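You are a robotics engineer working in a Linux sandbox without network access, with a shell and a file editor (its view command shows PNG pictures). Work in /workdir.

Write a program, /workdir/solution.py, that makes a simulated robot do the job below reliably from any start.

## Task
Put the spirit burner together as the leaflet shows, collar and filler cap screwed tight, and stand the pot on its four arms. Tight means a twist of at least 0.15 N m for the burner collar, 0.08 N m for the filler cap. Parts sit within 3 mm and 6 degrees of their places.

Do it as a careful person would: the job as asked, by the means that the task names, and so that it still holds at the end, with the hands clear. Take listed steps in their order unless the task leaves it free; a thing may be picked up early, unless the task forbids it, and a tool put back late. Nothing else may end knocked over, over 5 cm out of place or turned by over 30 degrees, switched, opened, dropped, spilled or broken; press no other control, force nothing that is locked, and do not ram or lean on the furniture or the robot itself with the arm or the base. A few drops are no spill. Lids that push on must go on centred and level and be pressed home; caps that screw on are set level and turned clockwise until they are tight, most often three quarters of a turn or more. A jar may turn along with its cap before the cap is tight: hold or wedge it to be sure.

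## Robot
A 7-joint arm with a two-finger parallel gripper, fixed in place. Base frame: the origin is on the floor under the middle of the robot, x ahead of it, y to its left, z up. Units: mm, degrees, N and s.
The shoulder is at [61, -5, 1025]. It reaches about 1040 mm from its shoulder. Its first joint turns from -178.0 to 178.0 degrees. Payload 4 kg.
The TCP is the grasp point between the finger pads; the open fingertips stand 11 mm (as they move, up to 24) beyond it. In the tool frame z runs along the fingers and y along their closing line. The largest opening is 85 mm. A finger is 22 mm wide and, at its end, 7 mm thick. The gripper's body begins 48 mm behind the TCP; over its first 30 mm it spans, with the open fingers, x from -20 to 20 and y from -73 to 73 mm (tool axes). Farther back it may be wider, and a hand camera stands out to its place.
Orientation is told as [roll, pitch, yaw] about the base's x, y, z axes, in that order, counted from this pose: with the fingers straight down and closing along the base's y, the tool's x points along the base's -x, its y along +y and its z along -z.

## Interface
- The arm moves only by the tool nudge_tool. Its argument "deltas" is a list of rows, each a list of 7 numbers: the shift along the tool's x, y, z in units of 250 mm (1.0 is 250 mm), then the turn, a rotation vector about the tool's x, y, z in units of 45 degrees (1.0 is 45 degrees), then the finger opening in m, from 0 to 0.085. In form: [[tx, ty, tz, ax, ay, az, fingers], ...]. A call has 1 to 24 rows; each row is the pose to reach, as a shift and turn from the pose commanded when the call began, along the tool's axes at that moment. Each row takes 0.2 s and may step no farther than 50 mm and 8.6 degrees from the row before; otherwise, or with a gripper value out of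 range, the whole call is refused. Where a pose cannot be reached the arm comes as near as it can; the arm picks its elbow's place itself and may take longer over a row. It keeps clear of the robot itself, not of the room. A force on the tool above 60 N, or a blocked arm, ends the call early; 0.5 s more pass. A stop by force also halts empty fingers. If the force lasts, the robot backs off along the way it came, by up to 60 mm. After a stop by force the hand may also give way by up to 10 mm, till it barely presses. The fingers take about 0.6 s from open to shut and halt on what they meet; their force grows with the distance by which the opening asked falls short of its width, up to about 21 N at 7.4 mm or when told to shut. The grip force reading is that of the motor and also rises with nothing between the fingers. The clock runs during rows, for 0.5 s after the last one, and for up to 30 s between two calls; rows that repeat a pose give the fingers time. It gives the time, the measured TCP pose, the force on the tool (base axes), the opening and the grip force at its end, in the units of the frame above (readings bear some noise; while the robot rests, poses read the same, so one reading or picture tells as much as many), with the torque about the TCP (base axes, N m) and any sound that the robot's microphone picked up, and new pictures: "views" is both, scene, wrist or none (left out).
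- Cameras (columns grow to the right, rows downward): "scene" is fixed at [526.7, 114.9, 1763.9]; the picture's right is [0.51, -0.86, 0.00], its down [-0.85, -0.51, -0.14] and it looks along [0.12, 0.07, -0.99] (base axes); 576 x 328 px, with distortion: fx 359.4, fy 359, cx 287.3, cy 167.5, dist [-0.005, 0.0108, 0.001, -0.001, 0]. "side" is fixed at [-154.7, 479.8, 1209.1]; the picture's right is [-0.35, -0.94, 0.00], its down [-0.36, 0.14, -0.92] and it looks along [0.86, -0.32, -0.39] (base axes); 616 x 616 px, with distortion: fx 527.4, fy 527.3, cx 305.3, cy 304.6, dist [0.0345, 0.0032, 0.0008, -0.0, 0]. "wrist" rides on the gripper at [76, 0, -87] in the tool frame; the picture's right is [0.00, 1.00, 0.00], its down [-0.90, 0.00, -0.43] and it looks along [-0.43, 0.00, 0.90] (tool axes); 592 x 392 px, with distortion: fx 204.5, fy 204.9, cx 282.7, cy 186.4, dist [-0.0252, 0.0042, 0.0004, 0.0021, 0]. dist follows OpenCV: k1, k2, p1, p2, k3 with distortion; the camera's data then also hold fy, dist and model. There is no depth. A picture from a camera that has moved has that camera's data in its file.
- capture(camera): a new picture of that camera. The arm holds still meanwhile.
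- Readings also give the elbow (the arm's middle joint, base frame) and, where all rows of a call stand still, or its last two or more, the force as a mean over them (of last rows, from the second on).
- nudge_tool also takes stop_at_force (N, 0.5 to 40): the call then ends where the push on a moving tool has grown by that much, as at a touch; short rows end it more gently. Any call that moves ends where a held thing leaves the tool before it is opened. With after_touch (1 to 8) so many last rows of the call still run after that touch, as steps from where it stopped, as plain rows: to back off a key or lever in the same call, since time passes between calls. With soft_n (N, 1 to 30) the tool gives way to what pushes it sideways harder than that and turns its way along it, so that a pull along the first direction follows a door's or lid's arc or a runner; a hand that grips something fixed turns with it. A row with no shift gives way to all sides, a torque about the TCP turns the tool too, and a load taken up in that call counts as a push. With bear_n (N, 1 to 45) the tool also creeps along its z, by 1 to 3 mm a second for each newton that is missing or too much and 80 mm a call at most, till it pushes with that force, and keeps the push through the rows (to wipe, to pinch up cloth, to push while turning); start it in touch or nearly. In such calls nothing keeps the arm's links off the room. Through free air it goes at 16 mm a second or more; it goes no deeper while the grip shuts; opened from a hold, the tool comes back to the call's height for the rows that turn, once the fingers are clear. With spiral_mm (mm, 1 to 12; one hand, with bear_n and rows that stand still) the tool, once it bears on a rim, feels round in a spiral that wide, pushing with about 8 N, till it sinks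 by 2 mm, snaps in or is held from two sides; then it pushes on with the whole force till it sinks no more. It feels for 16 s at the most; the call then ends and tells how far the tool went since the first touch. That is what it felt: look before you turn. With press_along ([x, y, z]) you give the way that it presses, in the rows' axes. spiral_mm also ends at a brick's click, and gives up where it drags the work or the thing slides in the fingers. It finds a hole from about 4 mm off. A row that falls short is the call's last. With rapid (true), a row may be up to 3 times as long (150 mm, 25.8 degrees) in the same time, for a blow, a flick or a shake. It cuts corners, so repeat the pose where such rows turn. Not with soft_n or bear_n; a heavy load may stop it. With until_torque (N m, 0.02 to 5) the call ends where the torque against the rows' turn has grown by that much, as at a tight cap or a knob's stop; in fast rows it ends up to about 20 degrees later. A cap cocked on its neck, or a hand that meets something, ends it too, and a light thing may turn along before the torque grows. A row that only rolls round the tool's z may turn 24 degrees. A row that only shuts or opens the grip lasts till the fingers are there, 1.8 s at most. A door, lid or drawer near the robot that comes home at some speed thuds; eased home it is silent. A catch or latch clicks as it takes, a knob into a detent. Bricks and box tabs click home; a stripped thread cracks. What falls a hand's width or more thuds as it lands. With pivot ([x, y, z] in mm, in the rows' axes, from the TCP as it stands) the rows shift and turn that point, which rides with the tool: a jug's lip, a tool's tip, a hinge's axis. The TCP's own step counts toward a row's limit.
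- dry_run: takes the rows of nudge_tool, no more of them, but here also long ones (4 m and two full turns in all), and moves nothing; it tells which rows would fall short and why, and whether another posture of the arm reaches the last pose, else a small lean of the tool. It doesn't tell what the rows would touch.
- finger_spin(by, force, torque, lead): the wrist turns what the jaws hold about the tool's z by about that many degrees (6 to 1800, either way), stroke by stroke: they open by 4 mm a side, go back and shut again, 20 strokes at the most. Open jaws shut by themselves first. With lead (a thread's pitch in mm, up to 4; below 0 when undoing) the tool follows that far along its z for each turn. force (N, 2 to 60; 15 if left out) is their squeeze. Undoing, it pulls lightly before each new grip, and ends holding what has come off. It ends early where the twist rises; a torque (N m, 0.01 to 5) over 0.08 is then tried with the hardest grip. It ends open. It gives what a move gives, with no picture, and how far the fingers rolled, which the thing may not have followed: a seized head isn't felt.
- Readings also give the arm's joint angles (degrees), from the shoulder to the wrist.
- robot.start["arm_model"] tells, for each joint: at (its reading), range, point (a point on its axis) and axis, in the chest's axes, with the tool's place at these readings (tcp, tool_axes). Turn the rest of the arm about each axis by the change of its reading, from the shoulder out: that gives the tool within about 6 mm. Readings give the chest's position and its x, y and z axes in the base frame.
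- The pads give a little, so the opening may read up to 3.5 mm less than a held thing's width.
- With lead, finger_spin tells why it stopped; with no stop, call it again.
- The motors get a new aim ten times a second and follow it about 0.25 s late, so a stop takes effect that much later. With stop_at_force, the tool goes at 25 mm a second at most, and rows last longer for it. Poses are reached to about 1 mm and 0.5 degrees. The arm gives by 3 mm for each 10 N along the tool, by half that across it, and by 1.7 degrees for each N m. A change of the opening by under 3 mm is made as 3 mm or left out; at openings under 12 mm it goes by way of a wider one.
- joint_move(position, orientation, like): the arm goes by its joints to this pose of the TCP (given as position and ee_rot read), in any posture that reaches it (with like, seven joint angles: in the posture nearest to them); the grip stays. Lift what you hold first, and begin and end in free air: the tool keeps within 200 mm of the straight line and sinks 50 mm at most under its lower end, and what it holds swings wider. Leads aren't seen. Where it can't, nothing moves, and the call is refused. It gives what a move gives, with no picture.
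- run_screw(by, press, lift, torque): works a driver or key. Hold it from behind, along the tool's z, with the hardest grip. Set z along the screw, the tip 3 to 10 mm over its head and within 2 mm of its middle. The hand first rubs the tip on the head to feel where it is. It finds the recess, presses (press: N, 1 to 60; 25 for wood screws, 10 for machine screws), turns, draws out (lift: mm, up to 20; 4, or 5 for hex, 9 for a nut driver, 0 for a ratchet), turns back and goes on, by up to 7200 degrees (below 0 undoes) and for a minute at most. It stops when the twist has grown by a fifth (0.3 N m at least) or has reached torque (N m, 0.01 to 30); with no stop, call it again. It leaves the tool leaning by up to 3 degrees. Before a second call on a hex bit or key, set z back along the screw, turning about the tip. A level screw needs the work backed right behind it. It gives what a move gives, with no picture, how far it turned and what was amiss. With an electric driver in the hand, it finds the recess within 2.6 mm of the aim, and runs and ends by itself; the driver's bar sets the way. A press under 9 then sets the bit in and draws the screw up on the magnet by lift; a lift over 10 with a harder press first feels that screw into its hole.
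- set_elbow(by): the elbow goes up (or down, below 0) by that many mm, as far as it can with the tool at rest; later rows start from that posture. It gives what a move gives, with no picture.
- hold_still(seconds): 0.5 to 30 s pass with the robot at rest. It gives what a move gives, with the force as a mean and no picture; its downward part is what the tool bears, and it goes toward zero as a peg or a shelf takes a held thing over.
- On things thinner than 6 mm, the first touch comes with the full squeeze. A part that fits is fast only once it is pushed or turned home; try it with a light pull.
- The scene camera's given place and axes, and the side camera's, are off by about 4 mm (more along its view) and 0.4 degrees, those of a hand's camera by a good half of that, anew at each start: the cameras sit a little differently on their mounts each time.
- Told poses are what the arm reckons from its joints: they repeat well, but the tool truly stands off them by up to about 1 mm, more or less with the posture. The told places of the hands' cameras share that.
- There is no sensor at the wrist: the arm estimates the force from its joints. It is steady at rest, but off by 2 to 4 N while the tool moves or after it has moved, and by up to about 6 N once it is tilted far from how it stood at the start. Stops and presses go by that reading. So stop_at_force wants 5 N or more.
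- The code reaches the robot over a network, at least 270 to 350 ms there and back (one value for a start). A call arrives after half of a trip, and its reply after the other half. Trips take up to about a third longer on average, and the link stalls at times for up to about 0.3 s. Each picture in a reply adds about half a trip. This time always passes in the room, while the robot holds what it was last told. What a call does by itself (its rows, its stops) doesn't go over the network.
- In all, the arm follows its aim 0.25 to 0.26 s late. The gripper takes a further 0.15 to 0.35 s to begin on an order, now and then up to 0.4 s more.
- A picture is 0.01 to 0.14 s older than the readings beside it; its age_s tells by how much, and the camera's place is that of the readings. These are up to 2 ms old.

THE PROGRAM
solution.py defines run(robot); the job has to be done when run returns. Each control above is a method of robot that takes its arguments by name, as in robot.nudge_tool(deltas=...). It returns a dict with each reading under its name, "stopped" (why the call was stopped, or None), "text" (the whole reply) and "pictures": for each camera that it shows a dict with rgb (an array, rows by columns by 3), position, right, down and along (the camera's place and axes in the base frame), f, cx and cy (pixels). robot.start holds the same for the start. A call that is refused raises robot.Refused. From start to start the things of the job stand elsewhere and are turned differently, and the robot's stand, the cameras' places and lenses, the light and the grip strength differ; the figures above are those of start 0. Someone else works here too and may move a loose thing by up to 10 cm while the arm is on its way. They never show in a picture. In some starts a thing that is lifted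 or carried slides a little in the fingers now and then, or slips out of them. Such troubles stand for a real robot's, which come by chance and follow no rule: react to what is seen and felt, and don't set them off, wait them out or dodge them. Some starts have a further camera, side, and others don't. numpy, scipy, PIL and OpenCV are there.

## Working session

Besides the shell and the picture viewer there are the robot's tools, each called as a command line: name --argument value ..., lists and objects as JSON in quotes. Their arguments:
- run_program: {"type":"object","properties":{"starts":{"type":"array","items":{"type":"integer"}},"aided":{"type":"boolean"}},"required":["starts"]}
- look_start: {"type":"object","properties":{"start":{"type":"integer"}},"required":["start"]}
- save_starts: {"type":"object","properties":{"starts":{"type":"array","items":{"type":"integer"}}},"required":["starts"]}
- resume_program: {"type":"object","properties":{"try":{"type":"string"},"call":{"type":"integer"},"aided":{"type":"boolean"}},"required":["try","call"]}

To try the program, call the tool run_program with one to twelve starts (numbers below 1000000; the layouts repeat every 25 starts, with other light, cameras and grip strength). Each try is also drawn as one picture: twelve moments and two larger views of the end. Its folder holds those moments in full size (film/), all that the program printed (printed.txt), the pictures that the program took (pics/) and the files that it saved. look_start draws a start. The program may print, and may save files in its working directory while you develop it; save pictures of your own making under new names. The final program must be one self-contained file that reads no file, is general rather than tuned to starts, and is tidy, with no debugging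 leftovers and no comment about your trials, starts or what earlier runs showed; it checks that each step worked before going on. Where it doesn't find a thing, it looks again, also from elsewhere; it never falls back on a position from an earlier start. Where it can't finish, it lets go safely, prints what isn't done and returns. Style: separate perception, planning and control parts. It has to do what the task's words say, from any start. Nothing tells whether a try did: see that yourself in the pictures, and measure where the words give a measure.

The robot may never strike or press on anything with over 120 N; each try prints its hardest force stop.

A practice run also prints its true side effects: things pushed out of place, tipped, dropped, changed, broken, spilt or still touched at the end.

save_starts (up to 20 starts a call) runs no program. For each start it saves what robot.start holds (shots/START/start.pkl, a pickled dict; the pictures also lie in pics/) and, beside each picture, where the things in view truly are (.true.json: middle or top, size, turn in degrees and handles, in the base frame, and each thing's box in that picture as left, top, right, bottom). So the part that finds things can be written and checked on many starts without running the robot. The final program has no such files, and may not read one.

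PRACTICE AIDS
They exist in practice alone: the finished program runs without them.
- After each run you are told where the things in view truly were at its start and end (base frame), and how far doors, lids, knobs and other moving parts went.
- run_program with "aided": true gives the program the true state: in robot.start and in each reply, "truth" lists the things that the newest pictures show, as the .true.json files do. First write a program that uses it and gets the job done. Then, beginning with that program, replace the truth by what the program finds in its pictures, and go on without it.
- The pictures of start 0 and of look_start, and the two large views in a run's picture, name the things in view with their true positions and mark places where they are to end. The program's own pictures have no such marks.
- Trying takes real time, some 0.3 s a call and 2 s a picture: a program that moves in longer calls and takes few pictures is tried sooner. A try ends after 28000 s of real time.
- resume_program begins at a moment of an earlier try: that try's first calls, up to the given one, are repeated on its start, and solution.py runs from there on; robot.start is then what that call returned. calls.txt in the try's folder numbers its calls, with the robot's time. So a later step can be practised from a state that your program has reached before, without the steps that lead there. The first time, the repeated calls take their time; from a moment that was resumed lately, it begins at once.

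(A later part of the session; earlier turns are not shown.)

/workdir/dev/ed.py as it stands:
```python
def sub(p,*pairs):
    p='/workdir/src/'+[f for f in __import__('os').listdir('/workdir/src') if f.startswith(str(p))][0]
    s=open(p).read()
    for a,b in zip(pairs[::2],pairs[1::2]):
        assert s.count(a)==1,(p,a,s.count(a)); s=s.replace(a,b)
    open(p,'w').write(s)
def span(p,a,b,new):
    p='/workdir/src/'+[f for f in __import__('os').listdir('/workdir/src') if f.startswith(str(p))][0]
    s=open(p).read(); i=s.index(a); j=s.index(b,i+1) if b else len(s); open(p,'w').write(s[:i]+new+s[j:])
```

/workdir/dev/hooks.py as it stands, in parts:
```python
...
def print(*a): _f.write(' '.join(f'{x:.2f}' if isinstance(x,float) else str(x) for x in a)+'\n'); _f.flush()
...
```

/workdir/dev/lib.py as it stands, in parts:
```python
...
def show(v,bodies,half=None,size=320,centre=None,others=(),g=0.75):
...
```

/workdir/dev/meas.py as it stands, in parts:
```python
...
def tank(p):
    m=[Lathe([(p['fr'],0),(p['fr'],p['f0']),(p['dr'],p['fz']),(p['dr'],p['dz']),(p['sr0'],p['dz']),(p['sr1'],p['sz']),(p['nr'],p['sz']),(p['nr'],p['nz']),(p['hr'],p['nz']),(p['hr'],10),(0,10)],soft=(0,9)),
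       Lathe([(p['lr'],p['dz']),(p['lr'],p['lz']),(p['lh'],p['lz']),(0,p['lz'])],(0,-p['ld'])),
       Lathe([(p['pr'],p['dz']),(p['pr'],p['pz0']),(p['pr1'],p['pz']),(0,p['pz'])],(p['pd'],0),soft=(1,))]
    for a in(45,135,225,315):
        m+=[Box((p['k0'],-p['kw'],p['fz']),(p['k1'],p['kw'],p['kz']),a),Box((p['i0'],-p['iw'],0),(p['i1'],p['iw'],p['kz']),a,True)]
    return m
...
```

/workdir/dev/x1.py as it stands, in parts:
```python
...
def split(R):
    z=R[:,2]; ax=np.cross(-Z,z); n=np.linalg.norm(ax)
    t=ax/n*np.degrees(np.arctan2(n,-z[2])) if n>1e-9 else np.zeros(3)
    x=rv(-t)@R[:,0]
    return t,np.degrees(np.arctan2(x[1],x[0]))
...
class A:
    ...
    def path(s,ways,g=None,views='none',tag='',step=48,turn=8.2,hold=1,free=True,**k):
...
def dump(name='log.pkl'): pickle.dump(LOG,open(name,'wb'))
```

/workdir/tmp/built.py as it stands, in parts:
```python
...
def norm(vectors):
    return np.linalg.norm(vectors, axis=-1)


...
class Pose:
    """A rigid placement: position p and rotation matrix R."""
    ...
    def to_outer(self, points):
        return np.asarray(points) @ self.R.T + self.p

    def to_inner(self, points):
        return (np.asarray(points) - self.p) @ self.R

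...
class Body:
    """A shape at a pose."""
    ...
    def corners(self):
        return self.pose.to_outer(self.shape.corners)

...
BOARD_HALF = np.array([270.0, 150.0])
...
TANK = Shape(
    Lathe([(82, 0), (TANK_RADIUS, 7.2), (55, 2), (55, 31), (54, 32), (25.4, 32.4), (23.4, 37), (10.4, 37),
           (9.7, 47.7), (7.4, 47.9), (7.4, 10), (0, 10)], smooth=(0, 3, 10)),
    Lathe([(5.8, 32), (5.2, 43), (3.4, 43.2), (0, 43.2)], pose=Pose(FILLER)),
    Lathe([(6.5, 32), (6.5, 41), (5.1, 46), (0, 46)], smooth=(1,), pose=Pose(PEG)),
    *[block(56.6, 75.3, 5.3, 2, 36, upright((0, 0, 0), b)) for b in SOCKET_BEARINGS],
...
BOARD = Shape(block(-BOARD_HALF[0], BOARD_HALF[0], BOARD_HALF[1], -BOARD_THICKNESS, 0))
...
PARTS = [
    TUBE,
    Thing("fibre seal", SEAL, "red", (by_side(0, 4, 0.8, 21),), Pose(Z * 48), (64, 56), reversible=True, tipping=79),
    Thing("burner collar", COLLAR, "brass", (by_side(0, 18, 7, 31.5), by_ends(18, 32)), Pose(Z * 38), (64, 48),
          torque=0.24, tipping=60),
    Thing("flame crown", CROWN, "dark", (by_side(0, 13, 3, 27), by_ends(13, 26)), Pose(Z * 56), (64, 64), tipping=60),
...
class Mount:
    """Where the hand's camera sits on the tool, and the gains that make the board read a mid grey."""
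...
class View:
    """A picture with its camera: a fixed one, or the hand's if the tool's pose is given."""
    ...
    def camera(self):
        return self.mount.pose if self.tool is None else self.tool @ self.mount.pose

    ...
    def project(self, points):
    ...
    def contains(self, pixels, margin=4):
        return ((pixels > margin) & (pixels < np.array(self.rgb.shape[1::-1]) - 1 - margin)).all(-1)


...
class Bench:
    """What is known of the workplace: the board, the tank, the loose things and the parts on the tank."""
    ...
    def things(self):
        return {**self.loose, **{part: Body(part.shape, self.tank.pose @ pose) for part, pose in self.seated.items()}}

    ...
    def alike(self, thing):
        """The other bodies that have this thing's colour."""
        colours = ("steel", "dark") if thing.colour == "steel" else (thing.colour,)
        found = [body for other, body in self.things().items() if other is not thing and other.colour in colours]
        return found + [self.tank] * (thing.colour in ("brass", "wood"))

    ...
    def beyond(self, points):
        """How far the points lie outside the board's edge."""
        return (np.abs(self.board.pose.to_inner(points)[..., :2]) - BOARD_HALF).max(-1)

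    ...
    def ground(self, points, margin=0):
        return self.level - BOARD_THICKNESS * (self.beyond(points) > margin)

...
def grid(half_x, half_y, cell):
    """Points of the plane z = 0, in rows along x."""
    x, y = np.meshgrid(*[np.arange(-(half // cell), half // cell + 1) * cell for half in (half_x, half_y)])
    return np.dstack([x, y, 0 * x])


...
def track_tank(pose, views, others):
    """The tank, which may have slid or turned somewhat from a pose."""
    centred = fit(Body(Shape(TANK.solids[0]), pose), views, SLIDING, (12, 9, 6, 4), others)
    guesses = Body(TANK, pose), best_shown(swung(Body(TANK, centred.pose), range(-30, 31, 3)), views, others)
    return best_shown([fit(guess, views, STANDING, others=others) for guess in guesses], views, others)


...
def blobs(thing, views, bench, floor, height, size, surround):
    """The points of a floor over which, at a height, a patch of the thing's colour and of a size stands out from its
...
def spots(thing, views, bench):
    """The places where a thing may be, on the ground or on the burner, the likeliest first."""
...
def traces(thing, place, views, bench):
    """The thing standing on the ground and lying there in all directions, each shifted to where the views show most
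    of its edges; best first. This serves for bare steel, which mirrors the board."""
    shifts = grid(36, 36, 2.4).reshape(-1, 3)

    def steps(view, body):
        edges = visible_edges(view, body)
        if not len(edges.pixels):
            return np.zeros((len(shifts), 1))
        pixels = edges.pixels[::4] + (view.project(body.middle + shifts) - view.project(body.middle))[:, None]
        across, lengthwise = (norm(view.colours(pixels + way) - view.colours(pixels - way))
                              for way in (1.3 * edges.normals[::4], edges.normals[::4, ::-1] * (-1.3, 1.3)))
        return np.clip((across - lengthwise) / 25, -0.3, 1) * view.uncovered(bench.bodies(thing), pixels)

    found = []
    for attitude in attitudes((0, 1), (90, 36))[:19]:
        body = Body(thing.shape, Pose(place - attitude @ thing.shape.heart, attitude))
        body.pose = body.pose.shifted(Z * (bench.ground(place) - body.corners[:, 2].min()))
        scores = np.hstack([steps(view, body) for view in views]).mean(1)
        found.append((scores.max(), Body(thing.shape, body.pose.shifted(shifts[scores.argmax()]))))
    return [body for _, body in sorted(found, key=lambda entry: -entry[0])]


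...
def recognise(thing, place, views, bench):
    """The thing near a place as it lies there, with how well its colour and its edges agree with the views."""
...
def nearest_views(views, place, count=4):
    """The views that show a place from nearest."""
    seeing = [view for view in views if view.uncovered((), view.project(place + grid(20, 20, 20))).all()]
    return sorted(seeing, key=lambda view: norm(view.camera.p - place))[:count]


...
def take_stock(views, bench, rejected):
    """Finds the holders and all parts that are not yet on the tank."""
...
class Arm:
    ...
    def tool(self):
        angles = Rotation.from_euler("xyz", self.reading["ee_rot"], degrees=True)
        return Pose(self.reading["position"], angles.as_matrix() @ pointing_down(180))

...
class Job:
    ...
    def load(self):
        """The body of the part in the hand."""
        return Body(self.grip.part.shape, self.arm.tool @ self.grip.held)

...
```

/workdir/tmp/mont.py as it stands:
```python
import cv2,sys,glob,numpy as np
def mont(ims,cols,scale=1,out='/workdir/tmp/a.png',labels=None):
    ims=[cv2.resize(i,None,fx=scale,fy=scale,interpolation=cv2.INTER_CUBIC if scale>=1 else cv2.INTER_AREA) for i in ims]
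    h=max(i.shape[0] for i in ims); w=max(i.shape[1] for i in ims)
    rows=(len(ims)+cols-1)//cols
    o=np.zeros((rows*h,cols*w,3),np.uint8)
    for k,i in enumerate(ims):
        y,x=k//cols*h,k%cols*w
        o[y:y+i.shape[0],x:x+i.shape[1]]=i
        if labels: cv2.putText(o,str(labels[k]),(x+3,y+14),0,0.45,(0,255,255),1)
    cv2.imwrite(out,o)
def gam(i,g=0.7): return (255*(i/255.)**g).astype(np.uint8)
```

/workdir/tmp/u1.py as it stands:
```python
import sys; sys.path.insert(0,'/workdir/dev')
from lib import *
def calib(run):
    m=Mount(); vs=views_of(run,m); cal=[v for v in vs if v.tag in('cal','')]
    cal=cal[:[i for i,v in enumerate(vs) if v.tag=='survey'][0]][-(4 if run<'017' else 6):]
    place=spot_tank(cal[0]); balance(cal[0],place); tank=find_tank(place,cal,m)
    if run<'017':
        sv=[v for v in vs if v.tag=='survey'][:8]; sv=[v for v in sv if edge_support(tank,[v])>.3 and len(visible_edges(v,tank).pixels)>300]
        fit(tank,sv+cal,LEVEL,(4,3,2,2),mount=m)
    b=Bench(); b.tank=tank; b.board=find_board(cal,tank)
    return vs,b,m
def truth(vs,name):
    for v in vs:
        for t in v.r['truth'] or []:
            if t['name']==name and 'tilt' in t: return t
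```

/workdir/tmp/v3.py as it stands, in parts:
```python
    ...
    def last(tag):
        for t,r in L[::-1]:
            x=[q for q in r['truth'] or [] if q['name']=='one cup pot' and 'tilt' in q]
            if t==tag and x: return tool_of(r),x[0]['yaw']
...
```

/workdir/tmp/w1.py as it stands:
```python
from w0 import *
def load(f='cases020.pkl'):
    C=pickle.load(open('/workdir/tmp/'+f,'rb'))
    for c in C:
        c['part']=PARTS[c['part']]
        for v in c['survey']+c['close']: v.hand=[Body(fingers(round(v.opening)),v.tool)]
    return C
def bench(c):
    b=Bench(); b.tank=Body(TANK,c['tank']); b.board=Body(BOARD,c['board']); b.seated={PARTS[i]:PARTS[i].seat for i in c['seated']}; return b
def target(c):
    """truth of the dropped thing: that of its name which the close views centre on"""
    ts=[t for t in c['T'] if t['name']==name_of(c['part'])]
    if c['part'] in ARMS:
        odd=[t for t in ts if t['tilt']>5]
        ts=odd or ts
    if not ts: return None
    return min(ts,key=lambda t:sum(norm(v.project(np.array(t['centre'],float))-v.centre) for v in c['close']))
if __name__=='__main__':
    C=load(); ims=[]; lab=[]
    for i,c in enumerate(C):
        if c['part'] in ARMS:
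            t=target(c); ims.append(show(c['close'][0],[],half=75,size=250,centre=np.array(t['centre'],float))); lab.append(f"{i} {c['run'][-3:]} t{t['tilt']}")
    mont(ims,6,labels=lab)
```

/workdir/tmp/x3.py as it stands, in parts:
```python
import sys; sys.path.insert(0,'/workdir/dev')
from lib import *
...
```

```bash
cd /workdir; python3 - <<'E'
import sys; sys.path.insert(0,'/workdir/dev')
from ed import *
sub(4,'Z * (bench.ground(place) - body.corners[:, 2].min())','Z * (bench.ground(place, 5) - body.corners[:, 2].min())')
E
python3 - <<'E'
import glob,re,collections,numpy as np
S=collections.defaultdict(list)
for f in sorted(glob.glob('/workdir/runs/02[2-8]_start*/log.txt')):
    p=None
    for l in open(f):
        if l.startswith('====='): p=re.sub(r' \d','',l[6:].strip())
        m=re.match(r'\s+SITS \[(.*)\] (\S+) (\S+) True',l)
        if m: S[p].append((np.linalg.norm([float(x) for x in m[1].split()]),float(m[2]),float(m[3]),f.split('/')[3]))
for p,v in S.items():
    a=np.array([x[:3] for x in v]); print(p,len(v),'shift',np.percentile(a[:,0],(50,90)).round(1),np.sort(a[:,0])[-5:].round(1),'angle',np.percentile(a[:,1],(50,90)).round(1),np.sort(a[:,1])[-5:].round(1),'support',np.sort(a[:,2])[:3])
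print([x for x in S['pot'] if x[0]>1.8 or x[1]>3])
E
python3 - <<'E'
import pickle,glob,numpy as np
L=pickle.load(open('/workdir/runs/028_start236/log.pkl','rb'))
print([t for t in L[-1][1]['truth'] if t['name'] in('one cup pot','spirit tank')])
E
```

```text
wick tube 34 shift [0.8 1.4] [1.3 1.4 1.5 1.7 1.7] angle [1.7 3.4] [3.3 3.4 3.5 3.9 4.2] support [0.67 0.68 0.69]
fibre seal 35 shift [0.5 0.9] [0.8 0.9 1.1 1.2 1.3] angle [0.6 1.3] [1.2 1.4 1.4 1.4 1.8] support [0.77 0.77 0.79]
burner collar 36 shift [0.3 0.6] [0.5 0.6 0.6 1.3 3.9] angle [0.5 1. ] [1.  1.1 1.2 1.3 1.5] support [0.5  0.55 0.56]
flame crown 35 shift [0.6 0.9] [0.9 0.9 0.9 1.  1.5] angle [0.4 0.7] [0.6 0.7 0.8 0.8 1.1] support [0.7  0.77 0.78]
filler cap 35 shift [0.4 0.8] [0.8 0.8 0.9 0.9 5. ] angle [0.8 1.2] [1.2 1.2 1.2 1.2 1.2] support [0.8  0.81 0.81]
wind guard 34 shift [0.6 0.9] [0.9 0.9 0.9 0.9 0.9] angle [0.2 0.5] [0.5 0.5 0.6 0.8 1. ] support [0.71 0.8  0.8 ]
copper snuffer 34 shift [0.5 0.9] [0.9 0.9 0.9 1.1 1.2] angle [0.6 1.3] [1.2 1.3 1.4 1.5 1.7] support [0.65 0.65 0.67]
pot arm 136 shift [1.2 1.6] [1.8 1.8 1.9 2.3 2.8] angle [2.  2.3] [2.7 2.8 2.8 2.8 3.1] support [0.62 0.62 0.63]
pot 33 shift [0.7 1.2] [1.2 1.2 1.3 1.3 1.5] angle [0.4 0.7] [0.7 0.7 0.7 0.8 0.8] support [0.64 0.69 0.73]
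[]
[{'name': 'spirit tank', 'centre': [540.0, 343.0, 761.0], 'size': [164.0, 164.0, 48.0], 'yaw': -48.0, 'tilt': 0, 'foot_top_z': [737.0, 785.0]}, {'name': 'one cup pot', 'centre': [564.0, 317.0, 866.0], 'size': [133.0, 62.0, 82.0], 'yaw': -47.0, 'tilt': 0, 'foot_top_z': [825.0, 907.0]}]
```

```bash
cd /workdir; python3 - <<'E'
import pickle,glob,numpy as np,collections
T=collections.defaultdict(list)
for f in sorted(glob.glob('/workdir/runs/028_start*/log.pkl')):
    L=pickle.load(open(f,'rb')); last={}
    for _,r in L:
        for t in r['truth'] or []:
            if 'tilt' in t: last[t['name']]=t
    for k in ('wick tube','fibre seal','burner collar','flame crown','filler cap','wind guard','copper snuffer','pot arm','one cup pot'): T[k].append(last[k]['tilt'])
for k,v in T.items(): print(k,v)
E
grep -B12 -A3 'SITS.*\] .* True' runs/026_start219/log.txt | grep 'SITS\|PROBE\|=====' | tail -12
```

```text
wick tube [0, 0, 0, 0, 0, 0, 0, 0, 0, 0, 0, 0]
fibre seal [0, 0, 0, 0, 0, 0, 0, 0, 0, 0, 0, 0]
burner collar [0, 0, 0, 0, 0, 0, 0, 0, 0, 0, 0, 0]
flame crown [0, 0, 0, 0, 0, 0, 0, 0, 0, 0, 0, 0]
filler cap [0, 0, 0, 0, 0, 0, 0, 0, 0, 0, 0, 0]
wind guard [0, 0, 0, 0, 0, 0, 0, 0, 0, 0, 0, 0]
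copper snuffer [0, 0, 0, 0, 0, 0, 0, 0, 0, 0, 0, 0]
pot arm [2, 2, 2, 2, 2, 2, 2, 2, 2, 2, 2, 2]
one cup pot [0, 0, 0, 0, 0, 0, 0, 0, 0, 0, 0, 0]
===== copper snuffer
   SITS [ 0.54 -0.33  0.19] 0.92 0.80 True
===== pot arm 1
   SITS [-0.76 -0.89 -0.36] 1.96 0.75 True
===== pot arm 2
   SITS [ 0.66 -0.78 -0.31] 1.97 0.83 True
===== pot arm 3
   SITS [ 0.83 -0.15  0.18] 0.68 0.82 True
===== pot arm 4
   SITS [-0.67  0.4  -0.45] 2.14 0.77 True
===== pot
   SITS [ 0.02 -0.78  0.03] 0.40 0.83 True
```

```bash
cd /workdir; sed -n '/DROP wind guard/,/===== copper/p' runs/026_start220/log.txt | grep -o 'pic[0-9]*$\|^[^ ].*\|^   [a-zA-Z].*' | cut -c1-100 | tr '\n' ';' | sed 's/pic//g' | cut -c1-2200; cat > tmp/x5.py <<'E'
import sys; sys.path.insert(0,'/workdir/tmp')
from u1 import *
run='026_start220'; vs,b,m=calib(run); G=PARTS[5]
i=[k for k,v in enumerate(vs) if v.tag=='check wind guard'][0]
views=vs[i:i+2]; sv=vs[i+2:i+10]; t=truth(sv,'wind guard'); c=np.array(t['centre']); print(t,b.tank.pose.to_inner(c))
mont([show(v,[],centre=c,half=80,size=210) for v in views+nearest_views(sv,c)],6)
E
echo; python3 tmp/x5.py
```

```text
DROP wind guard 9 16 [ -0.48  -0.58 107.  ];wind guard: dropped;===== wind guard;93;94;   tank moved [0.02 0.09 0.  ] -0.01 0.68;   SITS [-0.16 -0.68 -0.03] 2.80 0.21 False;wind guard: it does not sit in its place;95;96;97;98;99;100;101;102;   tank moved [ 0.18  0.11 -0.  ] 0.07 0.72;   stock: guard err [286.  -78.6 -28.5] tilt 83/16 !!! MISSING [];LIES wind guard [-22.34 -45.56  62.3 ] 16 err [286.  -78.6 -28.5] tilt 83/16 !!!;===== wind guard;103;104;105;   FOUND wind guard err [264.6 -56.4 -16.9] tilt 60/16 !!! 0.36 0.19;106;107;108;109;110;111;112;113;   tank moved [0.47 0.25 0.  ] -0.09 0.64;   stock: guard err [-298.6   74.2  -40. ] tilt 89/16 !!!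 MISSING [];114;115;116;   FOUND wind guard err [-319.    94.9  -36.4] tilt 83/16 !!! 0.23 0.31;117;118;119;120;121;122;123;124;   tank moved [-0.21  0.25 -0.  ] -0.02 0.69;   stock: guard err [303.1 -93.3 -35.7] tilt 87/16 !!! MISSING [];125;126;127;   FOUND wind guard err [ 324.1 -114.4  -41.4] tilt 58/16 !!! 0.25 0.24;128;129;130;131;132;133;134;135;   tank moved [0.42 0.35 0.  ] -0.04 0.69;   stock: guard err [-274.6   53.9  -45.3] tilt 81/16 !!! MISSING [];136;137;138;   FOUND wind guard err [-278.6   38.4  -42.1] tilt 60/16 !!! 0.47 0.23;139;140;141;142;143;144;145;146;   tank moved [0.46 0.15 0.  ] -0.12 0.66;   stock: guard err [ 261.1 -221.8  -41.8] tilt 89/16 !!! MISSING [];147;148;149;   FOUND wind guard err [ 255.5 -232.4  -47.3] tilt 89/16 !!! 0.47 0.31;   grip board [19.04  0.   30.6 ] 127.50 58 72;150;   still [ 0.13  0.24 -0.  ] 0.39;wind guard: the fingers met something;===== wind guard;151;152;153;154;155;156;157;158;   tank moved [-0.09  0.15 -0.  ] -0.08 0.68;   stock: guard err [ -94.4 -119.4  -40.6] tilt 62/16 !!! MISSING [];===== wind guard;159;160;161;   FOUND wind guard err [-48.1 -38.3  -2.5] tilt 86/180 !!! 0.40 0.34;   grip board [22.17  0.    6.8 ] 67.50 58 72;162;   still [ 0.22  0.16 -0.  ] 0.13;wind guard: it is no longer there;===== wind guard;163;164;165;166;167;168;169;170;   tank moved [0.39 0.23 0.  ] 0.05 0.73;   stock:  MISSING [];===== wind guard;171;172;173;   FOUND wind guard err [ 0.2 -1.3 -0.3] tilt 0/180 0.61 0.75;   grip seat [-0.84  0.   42.97] 178.00 58 72;174;   sti

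{'name': 'wind guard', 'centre': [564.0, 325.0, 799.0], 'size': [58.0, 58.0, 38.0], 'yaw': -38.0, 'tilt': 16, 'foot_top_z': [772.0, 826.0]} [-21.99 -46.02  62.3 ]
```

View /workdir/tmp/a.png

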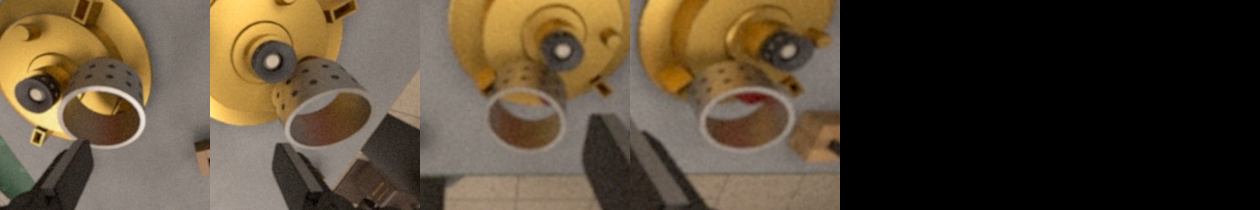

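```bash
cd /workdir; cat > tmp/x6.py <<'E'
import sys; sys.path.insert(0,'/workdir/tmp')
from u1 import *
run='026_start220'; vs,b,m=calib(run); G=PARTS[5]
for p in PARTS[:5]: b.seated[p]=p.seat
i=[k for k,v in enumerate(vs) if v.tag=='check wind guard'][0]
S=[k for k,v in enumerate(vs) if v.tag=='survey' and k>i]
b.tank.pose=track_tank(b.tank.pose,vs[i:i+2],list(b.things().values())).pose
for r in range(5):
    sv=[vs[k] for k in S[8*r:8*r+8]]; t=truth(sv,'wind guard'); c=np.array(t['centre'])
    sp=spots(G,sv,b); print('spots',[round(norm(p-c)) for p in sp],'views',len(nearest_views(sv,c)))
    for p in [c]+[p for p in sp if norm(p-c)<60]:
        body,share,sup=recognise(G,p,nearest_views(sv,p),b); print('  ',(p-c).round(),'->',(body.middle-c).round(),round(body.pose.tilt),round(share,2),round(sup,2))
E
python3 tmp/x6.py; cat tmp/w7.py | head -50
```

```text
spots [321, 274, 276, 23, 27, 265, 269, 420, 374] views 2
   [0. 0. 0.] -> [-1. -7. -9.] 10 0.04 0.57
   [-13. -16.  -9.] -> [-13. -22. -35.] 90 0.18 0.24
   [ 15. -19.  11.] -> [  2. -21.  -8.] 56 0.09 0.6
spots [314, 298, 276, 278, 21, 27, 295, 419, 373] views 3
   [0. 0. 0.] -> [ 19. -18. -18.] 24 0.15 0.41
   [  1. -19.  -9.] -> [ 35. -33. -35.] 89 0.2 0.37
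   [ 14. -20.  11.] -> [ 34. -32. -35.] 89 0.15 0.43
spots [314, 365, 276, 292, 21, 26, 420, 256, 265] views 4
   [0. 0. 0.] -> [-17.  13. -18.] 51 0.21 0.35
   [  1. -19.  -9.] -> [  2.  -1. -17.] 56 0.21 0.36
   [ 11. -20.  11.] -> [-2.  2. -5.] 5 0.2 0.58
spots [321, 274, 277, 21, 27, 265, 376, 420, 325] views 2
   [0. 0. 0.] -> [ -9. -19. -22.] 84 0.08 0.46
   [ -2. -19.  -9.] -> [-11. -20. -30.] 89 0.16 0.32
   [ 14. -20.  11.] -> [  3. -29. -19.] 7 0.05 0.54
spots [314, 294, 276, 277, 21, 27, 295, 419, 372] views 3
   [0. 0. 0.] -> [ 24. -21. -22.] 85 0.15 0.43
   [  1. -19.  -9.] -> [ 26. -41. -35.] 82 0.2 0.37
   [ 15. -19.  11.] -> [-2.  0. -0.] 9 0.13 0.5
from w1 import *
import warnings,collections; warnings.simplefilter('ignore')
C=load()
idx=([int(x) for x in sys.argv[2:]] or [i for i,c in enumerate(C) if i not in (4,28,44,56,35)])[int(sys.argv[1])::2]
for i in idx:
    c=C[i]; b=bench(c); t=target(c); p=c['part']; views=c['survey']; t0=time.time(); tc=np.array(t['centre'],float)
    if p not in ARMS and norm(Body(p.shape,b.tank.pose@p.seat).middle-tc)<6:
        body,sh,ang,sup=off_seat(p,c['close'][:2],b); print(i,p.name,'seat',is_there(p,body,c['close'][:2],b.bodies(p)),sh.round(1),round(ang),round(sup,2),flush=True); continue
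    take_stock(views,b,collections.defaultdict(list))
    bad=[]
    for th in PARTS:
        if th in b.seated: continue
        if th not in b.loose: bad.append('-'+th.name); continue
        ts=[u for u in c['T'] if u['name']==name_of(th)]
        e=min([norm(b.loose[th].middle-u['centre']) for u in ts] or [-1])
        if e>8: bad.append(f'{th.name}:{e:.0f}')
    cands=[q for q in b.loose if name_of(q)==name_of(p)]
    s='MISSING'
    if cands:
        q=min(cands,key=lambda q:norm(b.loose[q].middle-tc)); e=norm(b.loose[q].middle-tc); s=f'e{e:.0f}'
        if e<40:
            body,share,sup=recognise(q,b.loose[q].pose.to_outer(q.shape.heart),c['close'],b)
            s+=f" close e{norm(body.middle-tc):.0f} t{body.pose.tilt:.0f}/{t['tilt']} {share:.2f} {sup:.2f}"
    print(i,p.name,s,bad,round(time.time()-t0),flush=True)
```

```bash
cd /workdir; cat tmp/w1.py | head -40; cd tmp; python3 - <<'E'
from w1 import *
C=load()
for i,c in enumerate(C):
    if c['part'].colour=='steel':
        t=target(c); b=bench(c); print(i,c['part'].name,c.get('run'),b.tank.pose.to_inner(np.array(t['centre'],float)).round(),t['tilt'])
E
grep -h 'LIES wi' /workdir/runs/02[0-6]*/log.txt | cut -c1-110
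```

```text
from w0 import *
def load(f='cases020.pkl'):
    C=pickle.load(open('/workdir/tmp/'+f,'rb'))
    for c in C:
        c['part']=PARTS[c['part']]
        for v in c['survey']+c['close']: v.hand=[Body(fingers(round(v.opening)),v.tool)]
    return C
def bench(c):
    b=Bench(); b.tank=Body(TANK,c['tank']); b.board=Body(BOARD,c['board']); b.seated={PARTS[i]:PARTS[i].seat for i in c['seated']}; return b
def target(c):
    """truth of the dropped thing: that of its name which the close views centre on"""
    ts=[t for t in c['T'] if t['name']==name_of(c['part'])]
    if c['part'] in ARMS:
        odd=[t for t in ts if t['tilt']>5]
        ts=odd or ts
    if not ts: return None
    return min(ts,key=lambda t:sum(norm(v.project(np.array(t['centre'],float))-v.centre) for v in c['close']))
if __name__=='__main__':
    C=load(); ims=[]; lab=[]
    for i,c in enumerate(C):
        if c['part'] in ARMS:
            t=target(c); ims.append(show(c['close'][0],[],half=75,size=250,centre=np.array(t['centre'],float))); lab.append(f"{i} {c['run'][-3:]} t{t['tilt']}")
    mont(ims,6,labels=lab)
0 wick tube 020_start144 [-98.  64.  26.] 0
5 wick tube 020_start145 [ 1.  0. 39.] 0
7 wind guard 020_start145 [ 0. -1. 51.] 0
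12 wick tube 020_start147 [-106.   68.   25.] 0
13 wind guard 020_start147 [-0.  1. 51.] 0
16 wind guard 020_start148 [-157.   75.   19.] 0
23 wick tube 020_start150 [-135. -120.   30.] 0
29 wick tube 020_start152 [-128.  -82.   30.] 0
38 wick tube 020_start159 [-82. -73.  25.] 0
41 wick tube 020_start161 [ 0. -0. 39.] 0
45 wick tube 020_start164 [-26. -24.  57.] 0
49 wind guard 020_start164 [-161.   66.   19.] 0
52 wick tube 020_start168 [-0. -2. 39.] 0
54 wind guard 020_start168 [-205.   -3.   19.] 0
LIES wick tube [-97.56  64.16  25.56] 0 err [-116.6  -16.7    4.5] tilt 1/0 !!!
LIES wick tube [ 0.91  0.43 39.18] 0 err [-180.6   12.1   -9.1] tilt 2/0 !!!
LIES wind guard [ 0.22 -0.06 51.18] 0 MISSING
LIES wick tube [-105.94   68.48   25.01] 0 err [-83.4 -10.5   5.1] tilt 1/0 !!!
LIES wind guard [-0.3   1.18 51.01] 0 err [  3.9   2.3 -12.8] tilt 87/0 !!!
LIES wind guard [-156.92   75.15   19.46] 0 err [-0.4  0.1 -0.5] tilt 0/0
LIES wick tube [-134.88 -120.22   29.9 ] 0 err [0.4 0.4 0. ] tilt 1/0
LIES wick tube [-128.01  -82.54   30.19] 0 err [-0.6  0.1 -0.4] tilt 2/0
LIES wick tube [-81.77 -72.75  24.81] 0 err [-70.    4.4   5.3] tilt 1/0 !!!
LIES wick tube [ 0.09 -0.03 39.11] 0 err [-179.8   10.5   -9. ] tilt 2/0 !!!
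LIES wick tube [-26.69 -23.79  56.95] 0 err [-144.6    9.3  -26.9] tilt 2/0 !!!
LIES wind guard [-160.88   65.81   18.95] 0 err [-0.4  0.2  0.1] tilt 0/0
LIES wick tube [ 0.05 -1.17 39.06] 0 err [-179.5   11.4   -8.8] tilt 1/0 !!!
LIES wind guard [-205.59   -2.4    19.06] 0 err [ 0.3  0.8 -0.1] tilt 0/0
LIES wick tube [-53.47 -47.99  61.18] 0 err [  75.9 -168.9  -36.2] tilt 180/0 !!!
LIES wind guard [-1.23  0.37 51.18] 0 err [ 0.6 -1.1 -0.2] tilt 0/0
LIES wick tube [ 0.8  -0.07 39.48] 0 err [-0.5  0.6 -0.5] tilt 0/0
LIES wind guard [-113.7    55.01   28.68] 90 err [  73.6 -371.3    0.7] tilt 82/90 !!!
LIES wick tube [-115.81  -25.81    6.45] 90 err [-30.1  -2.6  18.1] tilt 148/90 !!!
LIES wind guard [-0.31 -0.04 51.45] 0 err [ 0.3 -0.2 -0.5] tilt 0/0
LIES wick tube [ 0.53 96.86  6.32] 90 err [ 0.6  1.1 -0.6] tilt 86/90
LIES wind guard [181.67  -6.18  19.32] 0 err [-0.6  0.1 -0.3] tilt 0/0
LIES wick tube [-107.23  -96.2    24.94] 0 err [0.4 0.2 0.1] tilt 0/0
LIES wick tube [-96.77  -5.85  10.12] 102 err [ 1.9 -0.7 -1.9] tilt 100/102
LIES wick tube [-91.84 -83.21  25.3 ] 0 err [ 0.4 -0.7 -0.3] tilt 0/0
LIES wind guard [-22.34 -45.56  62.3 ] 16 err [286.  -78.6 -28.5] tilt 83/16 !!!
LIES wick tube [-0.57 -0.13 39.17] 0 err [ 0.5 -0.3 -0.2] tilt 0/0
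LIES wind guard [-268.35   91.93   15.17] 18 err [ 0.2  0.1 -0.4] tilt 18/18
LIES wick tube [-103.47   76.97    6.13] 90 err [-0.7  1.3  0.7] tilt 91/90
LIES wick tube [-323.42  -87.69   -5.73] 90 err [ 572.1 -165.6    5.5] tilt 94/90 !!!
LIES wind guard [-187.23   78.56   19.27] 0 err [-0.6  0.5 -0.3] tilt 0/0
```

```bash
cd /workdir; cat > tmp/x7.py <<'E'
import sys; sys.path.insert(0,'/workdir/tmp')
from u1 import *
out=[]
for d in sorted(glob.glob('/workdir/runs/02[0-8]_start*')):
    run=os.path.basename(d)
    if not os.path.exists(d+'/log.pkl'): continue
    txt=open(d+'/log.txt').read()
    if not any(k in txt for k in('LIES wi','wick tube: it does','wind guard: it does')): continue
    try: vs,b,m=calib(run)
    except Exception as e: print(run,e); continue
    for pi in (0,5):
        part=PARTS[pi]; n=0; seen=[]
        first=[k for k,v in enumerate(vs) if v.tag.endswith(part.name)]
        if not first: continue
        for k in range(first[0],first[-1]):
            if vs[k].tag=='survey' and vs[k-1].tag!='survey' and all(v.tag=='survey' for v in vs[k:k+8]):
                sv=vs[k:k+8]; t=truth(sv,part.name)
                if not t: continue
                c=np.array(t['centre'],float)
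                if norm(Body(part.shape,b.tank.pose@part.seat).middle-c)<6 or sum(norm(c-s)<5 for s in seen)>=2: continue
                seen.append(c)
                close=[v for v in vs[k+8:k+11] if v.tag=='locate '+part.name and v.contains(v.project(c),60) and norm(v.camera.p-c)<260]
                seated={p:p.seat for p in PARTS[:pi]}; b.seated=seated; b.loose={}
                tk=track_tank(b.tank.pose,nearest_views(sv,b.tank.middle),list(b.things().values())).pose
                pk=lambda vv:[(v.r['pictures']['wrist'],v.tool.p,v.tool.R,v.opening) for v in vv]
                out.append(dict(run=run,part=pi,t=t,m=(m.pose.p,m.pose.R,m.gains),tank=(tk.p,tk.R),board=(b.board.pose.p,b.board.pose.R),survey=pk(sv),close=pk(close) if len(close)==3 else []))
                print(len(out)-1,run,part.name,tk.to_inner(c).round(),t['tilt'],len(close),flush=True)
pickle.dump(out,open('/workdir/tmp/steel.pkl','wb'))
E
cat > tmp/x8.py <<'E'
import sys; sys.path.insert(0,'/workdir/dev')
from lib import *
import collections
cv2.setNumThreads(1)
C=pickle.load(open('/workdir/tmp/steel.pkl','rb'))
def case(i):
    c=C[i]; m=Mount(); m.pose=Pose(*c['m'][:2]); m.gains=c['m'][2]; b=Bench(); b.tank=Body(TANK,Pose(*c['tank'])); b.board=Body(BOARD,Pose(*c['board']))
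    b.seated={p:p.seat for p in PARTS[:c['part']]}
    mk=lambda vv:[View(pic,m,Pose(p,R),o) for pic,p,R,o in vv]
    return PARTS[c['part']],c['t'],mk(c['survey']),mk(c['close']),b
if __name__=='__main__':
  for i in ([int(x) for x in sys.argv[2:]] or range(len(C)))[int(sys.argv[1])::2]:
    p,t,sv,cl,b=case(i); tc=np.array(t['centre'],float); t0=time.time()
    take_stock(sv,b,collections.defaultdict(list)); s='MISSING'
    if p in b.loose: s=f'e{norm(b.loose[p].middle-tc):.0f} t{b.loose[p].pose.tilt:.0f}'
    if cl:
        place=b.loose[p].pose.to_outer(p.shape.heart) if p in b.loose and norm(b.loose[p].middle-tc)<40 else tc+(4,-4,0)
        body,share,sup=recognise(p,place,cl,b); s+=f" close e{norm(body.middle-tc):.0f} t{body.pose.tilt:.0f} {share:.2f} {sup:.2f}"
    print(i,C[i]['run'][-3:],p.name[5:],b.tank.pose.to_inner(tc).round().astype(int),t['tilt'],'|',s,f'{time.time()-t0:.0f}s',flush=True)
E
python3 tmp/x7.py | tail -1; (python3 tmp/x8.py 0 > tmp/o1.txt & sleep 3; python3 tmp/x8.py 1 > tmp/o2.txt; wait); cat tmp/o1.txt tmp/o2.txt | sort -n | tee tmp/steel_before.txt
```

```text
41 026_start223 wind guard [-187.   79.   19.] 0 3
Still running in the background as job /tmp/bash_jobs.1000/7b056d1481c9 (pid 12412).
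```

```bash
cd /workdir; cat tmp/steel_before.txt
```

```text
0 144 tube [-98  64  26] 0 | e1 t0 14s
1 144 tube [-98  64  26] 0 | e1 t0 close e1 t0 0.55 0.74 18s
2 147 tube [-106   68   25] 0 | e0 t0 31s
3 147 tube [-106   69   25] 0 | e0 t0 close e0 t0 0.50 0.73 19s
4 148 guard [-157   75   19] 0 | e1 t0 15s
5 150 tube [-135 -120   30] 0 | e1 t1 13s
6 152 tube [-128  -82   30] 0 | e1 t2 12s
7 159 tube [-82 -73  25] 0 | e0 t0 15s
8 159 tube [-82 -73  25] 0 | e0 t0 close e0 t0 0.48 0.55 23s
9 164 tube [-26 -24  57] 0 | e1 t0 20s
10 164 tube [-27 -24  57] 0 | e0 t1 20s
11 164 guard [-161   66   19] 0 | e0 t0 14s
12 168 guard [-205   -3   19] 0 | e1 t0 13s
13 173 tube [-53 -48  61] 0 | e1 t2 23s
14 173 tube [-54 -48  61] 0 | e0 t0 26s
15 188 guard [-232   65   20] 0 | e1 t0 close e1 t0 0.57 0.71 14s
16 189 guard [-114   55   29] 90 | e1 t89 21s
17 189 guard [-114   55   29] 90 | e1 t90 25s
18 193 tube [-116  -27    6] 90 | e5 t92 close e2 t87 0.39 0.47 33s
19 193 tube [-116  -26    6] 90 | e9 t90 29s
20 200 guard [-178   64   19] 0 | e1 t0 close e1 t0 0.71 0.82 9s
21 215 tube [ 1 97  6] 90 | e1 t86 close e5 t97 0.41 0.40 35s
22 215 tube [-106   18    6] 90 | e3 t93 close e3 t91 0.41 0.47 32s
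23 215 tube [-144   16    6] 90 | e221 t93 23s
24 215 tube [-145   16    6] 90 | e98 t89 31s
25 215 guard [182  -6  19] 0 | e1 t0 close e1 t0 0.72 0.76 21s
26 218 tube [-107  -96   25] 0 | e0 t0 close e1 t0 0.45 0.74 26s
27 218 guard [-206   -1   19] 0 | e0 t0 close e0 t0 0.76 0.82 9s
28 219 tube [-97  -6  10] 102 | e1 t101 close e3 t95 0.36 0.57 34s
29 219 tube [-33 202   6] 90 | e507 t91 35s
30 219 tube [-32 202   6] 90 | e2 t90 close e1 t88 0.38 0.54 36s
31 220 tube [-92 -84  25] 0 | e1 t0 close e1 t0 0.40 0.57 36s
32 220 guard [-22 -46  62] 16 | e298 t83 24s
33 220 guard [-22 -46  62] 16 | e310 t89 31s
34 220 guard [  14 -143   19] 180 | e2 t0 close e1 t0 0.61 0.75 21s
35 221 guard [-257   80   19] 0 | e1 t0 close e0 t0 0.50 0.82 20s
36 221 guard [-276  102   14] 15 | e1 t15 close e2 t12 0.42 0.66 20s
37 221 guard [-268   92   15] 18 | e0 t18 close e1 t20 0.55 0.66 19s
38 222 tube [-104   77    6] 90 | e2 t91 close e1 t87 0.39 0.59 38s
39 223 tube [-323  -88   -6] 90 | e596 t94 29s
40 223 tube [-323  -88   -6] 90 | e650 t87 26s
41 223 guard [-187   79   19] 0 | e1 t0 close e1 t0 0.75 0.80 9s
```

```bash
cd /workdir; cat > tmp/x9.py <<'E'
import sys; sys.path.insert(0,'/workdir/tmp')
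from x8 import *
ims=[]
for i in (23,29,39,21,38,19):
    p,t,sv,cl,b=case(i); c=np.array(t['centre'],float); nv=nearest_views(sv,c)
    take_stock(sv,b,collections.defaultdict(list)); b.loose.pop(p,None)
    sp=spots(p,sv,b); body,share,sup=recognise(p,c,nv,b)
    print(i,len(nv),[round(norm(q-c)) for q in sp],round(norm(body.middle-c)),round(share,2),round(sup,2),b.beyond(c).round())
    ims+=[show(v,[],centre=c,half=60,size=200) for v in (nv*3)[:3]]
mont(ims,6)
E
python3 tmp/x9.py
```

```text
23 4 [375, 282, 305, 309, 89, 230, 286, 227, 298] 1 0.32 0.64 -145.0
29 4 [162, 402, 287, 353, 287, 210, 428, 503, 530] 1 0.43 0.61 -73.0
39 4 [610, 627, 250, 658, 414, 325, 537, 658, 391] 7 0.41 0.62 53.0
21 4 [16, 241, 394, 89, 112, 282, 250, 171, 105] 2 0.44 0.48 -74.0
38 3 [66, 221, 16, 429, 89, 115, 281, 180, 356] 1 0.45 0.63 -126.0
19 4 [17, 336, 236, 443, 146, 156, 212, 375, 486] 9 0.43 0.51 -149.0
```

View /workdir/tmp/a.png

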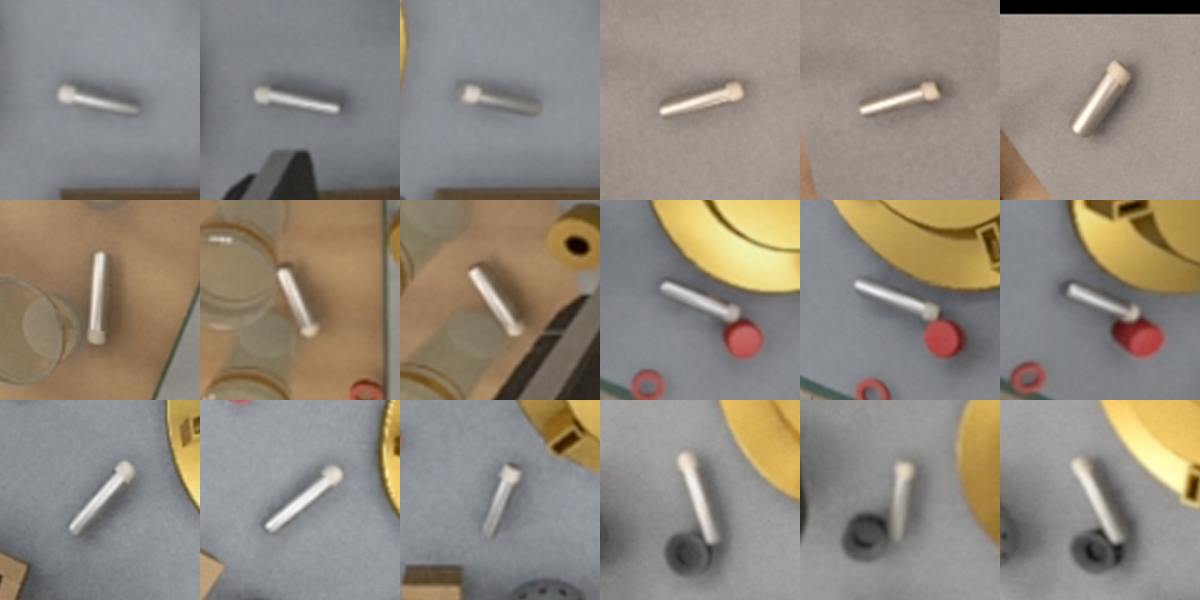

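```bash
cd /workdir; cat > tmp/x10.py <<'E'
import sys; sys.path.insert(0,'/workdir/tmp')
from x8 import *
from dataclasses import replace
S=[('steel',6,5,1.5),('white',6,5,1.5),('white',8,7,2),('white',8,4,2),('white',8,5,3),('steel',48,4,1.5),('white',48,4,1.5),('white',48,4,2.5),('steel',20,11.7,2)]
print(S)
for i in [1,2,7,26,31,18,19,21,22,23,24,28,29,30,38,39,40][int(sys.argv[1])::2]:
    p,t,sv,cl,b=case(i); c=np.array(t['centre'],float)
    take_stock(sv,b,collections.defaultdict(list)); b.loose.pop(p,None)
    ground=b.board.pose.to_outer(grid(*(BOARD_HALF+90),2)); ground[...,2]=b.ground(ground); al=b.alike(p); b.alike=lambda th:al
    r=[]
    for col,*sv_ in S:
        pl=blobs(replace(p,colour=col),sv,b,ground,*sv_); k=np.flatnonzero(norm((pl-c)[:,:2])<28); r.append(int(k[0]) if len(k) else 99)
    print(i,t['tilt'],r,flush=True)
E
(python3 tmp/x10.py 0 > tmp/o1.txt & sleep 3; python3 tmp/x10.py 1 > tmp/o2.txt; wait); cat tmp/o1.txt tmp/o2.txt | sort -n | uniq
```

```text
[('steel', 6, 5, 1.5), ('white', 6, 5, 1.5), ('white', 8, 7, 2), ('white', 8, 4, 2), ('white', 8, 5, 3), ('steel', 48, 4, 1.5), ('white', 48, 4, 1.5), ('white', 48, 4, 2.5), ('steel', 20, 11.7, 2)]
1 0 [0, 6, 99, 3, 0, 0, 0, 0, 4]
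2 0 [0, 3, 4, 1, 0, 1, 0, 0, 0]
7 0 [0, 3, 4, 1, 0, 0, 0, 0, 1]
18 90 [0, 0, 0, 0, 0, 1, 2, 7, 0]
19 90 [0, 0, 0, 0, 0, 14, 6, 9, 0]
21 90 [1, 0, 1, 0, 0, 12, 2, 2, 0]
22 90 [0, 0, 1, 0, 0, 11, 2, 3, 0]
23 90 [0, 0, 1, 0, 0, 12, 7, 99, 99]
24 90 [0, 0, 1, 0, 0, 33, 2, 4, 7]
26 0 [0, 1, 2, 0, 0, 0, 0, 0, 0]
28 102 [4, 0, 0, 0, 0, 31, 3, 99, 1]
29 90 [0, 0, 1, 0, 0, 4, 4, 99, 6]
30 90 [0, 0, 1, 0, 0, 0, 2, 6, 0]
31 0 [2, 1, 1, 0, 0, 10, 0, 0, 1]
38 90 [0, 0, 1, 0, 0, 10, 2, 4, 1]
39 90 [2, 1, 7, 0, 99, 6, 6, 99, 4]
40 90 [3, 0, 99, 0, 99, 11, 13, 99, 99]
```

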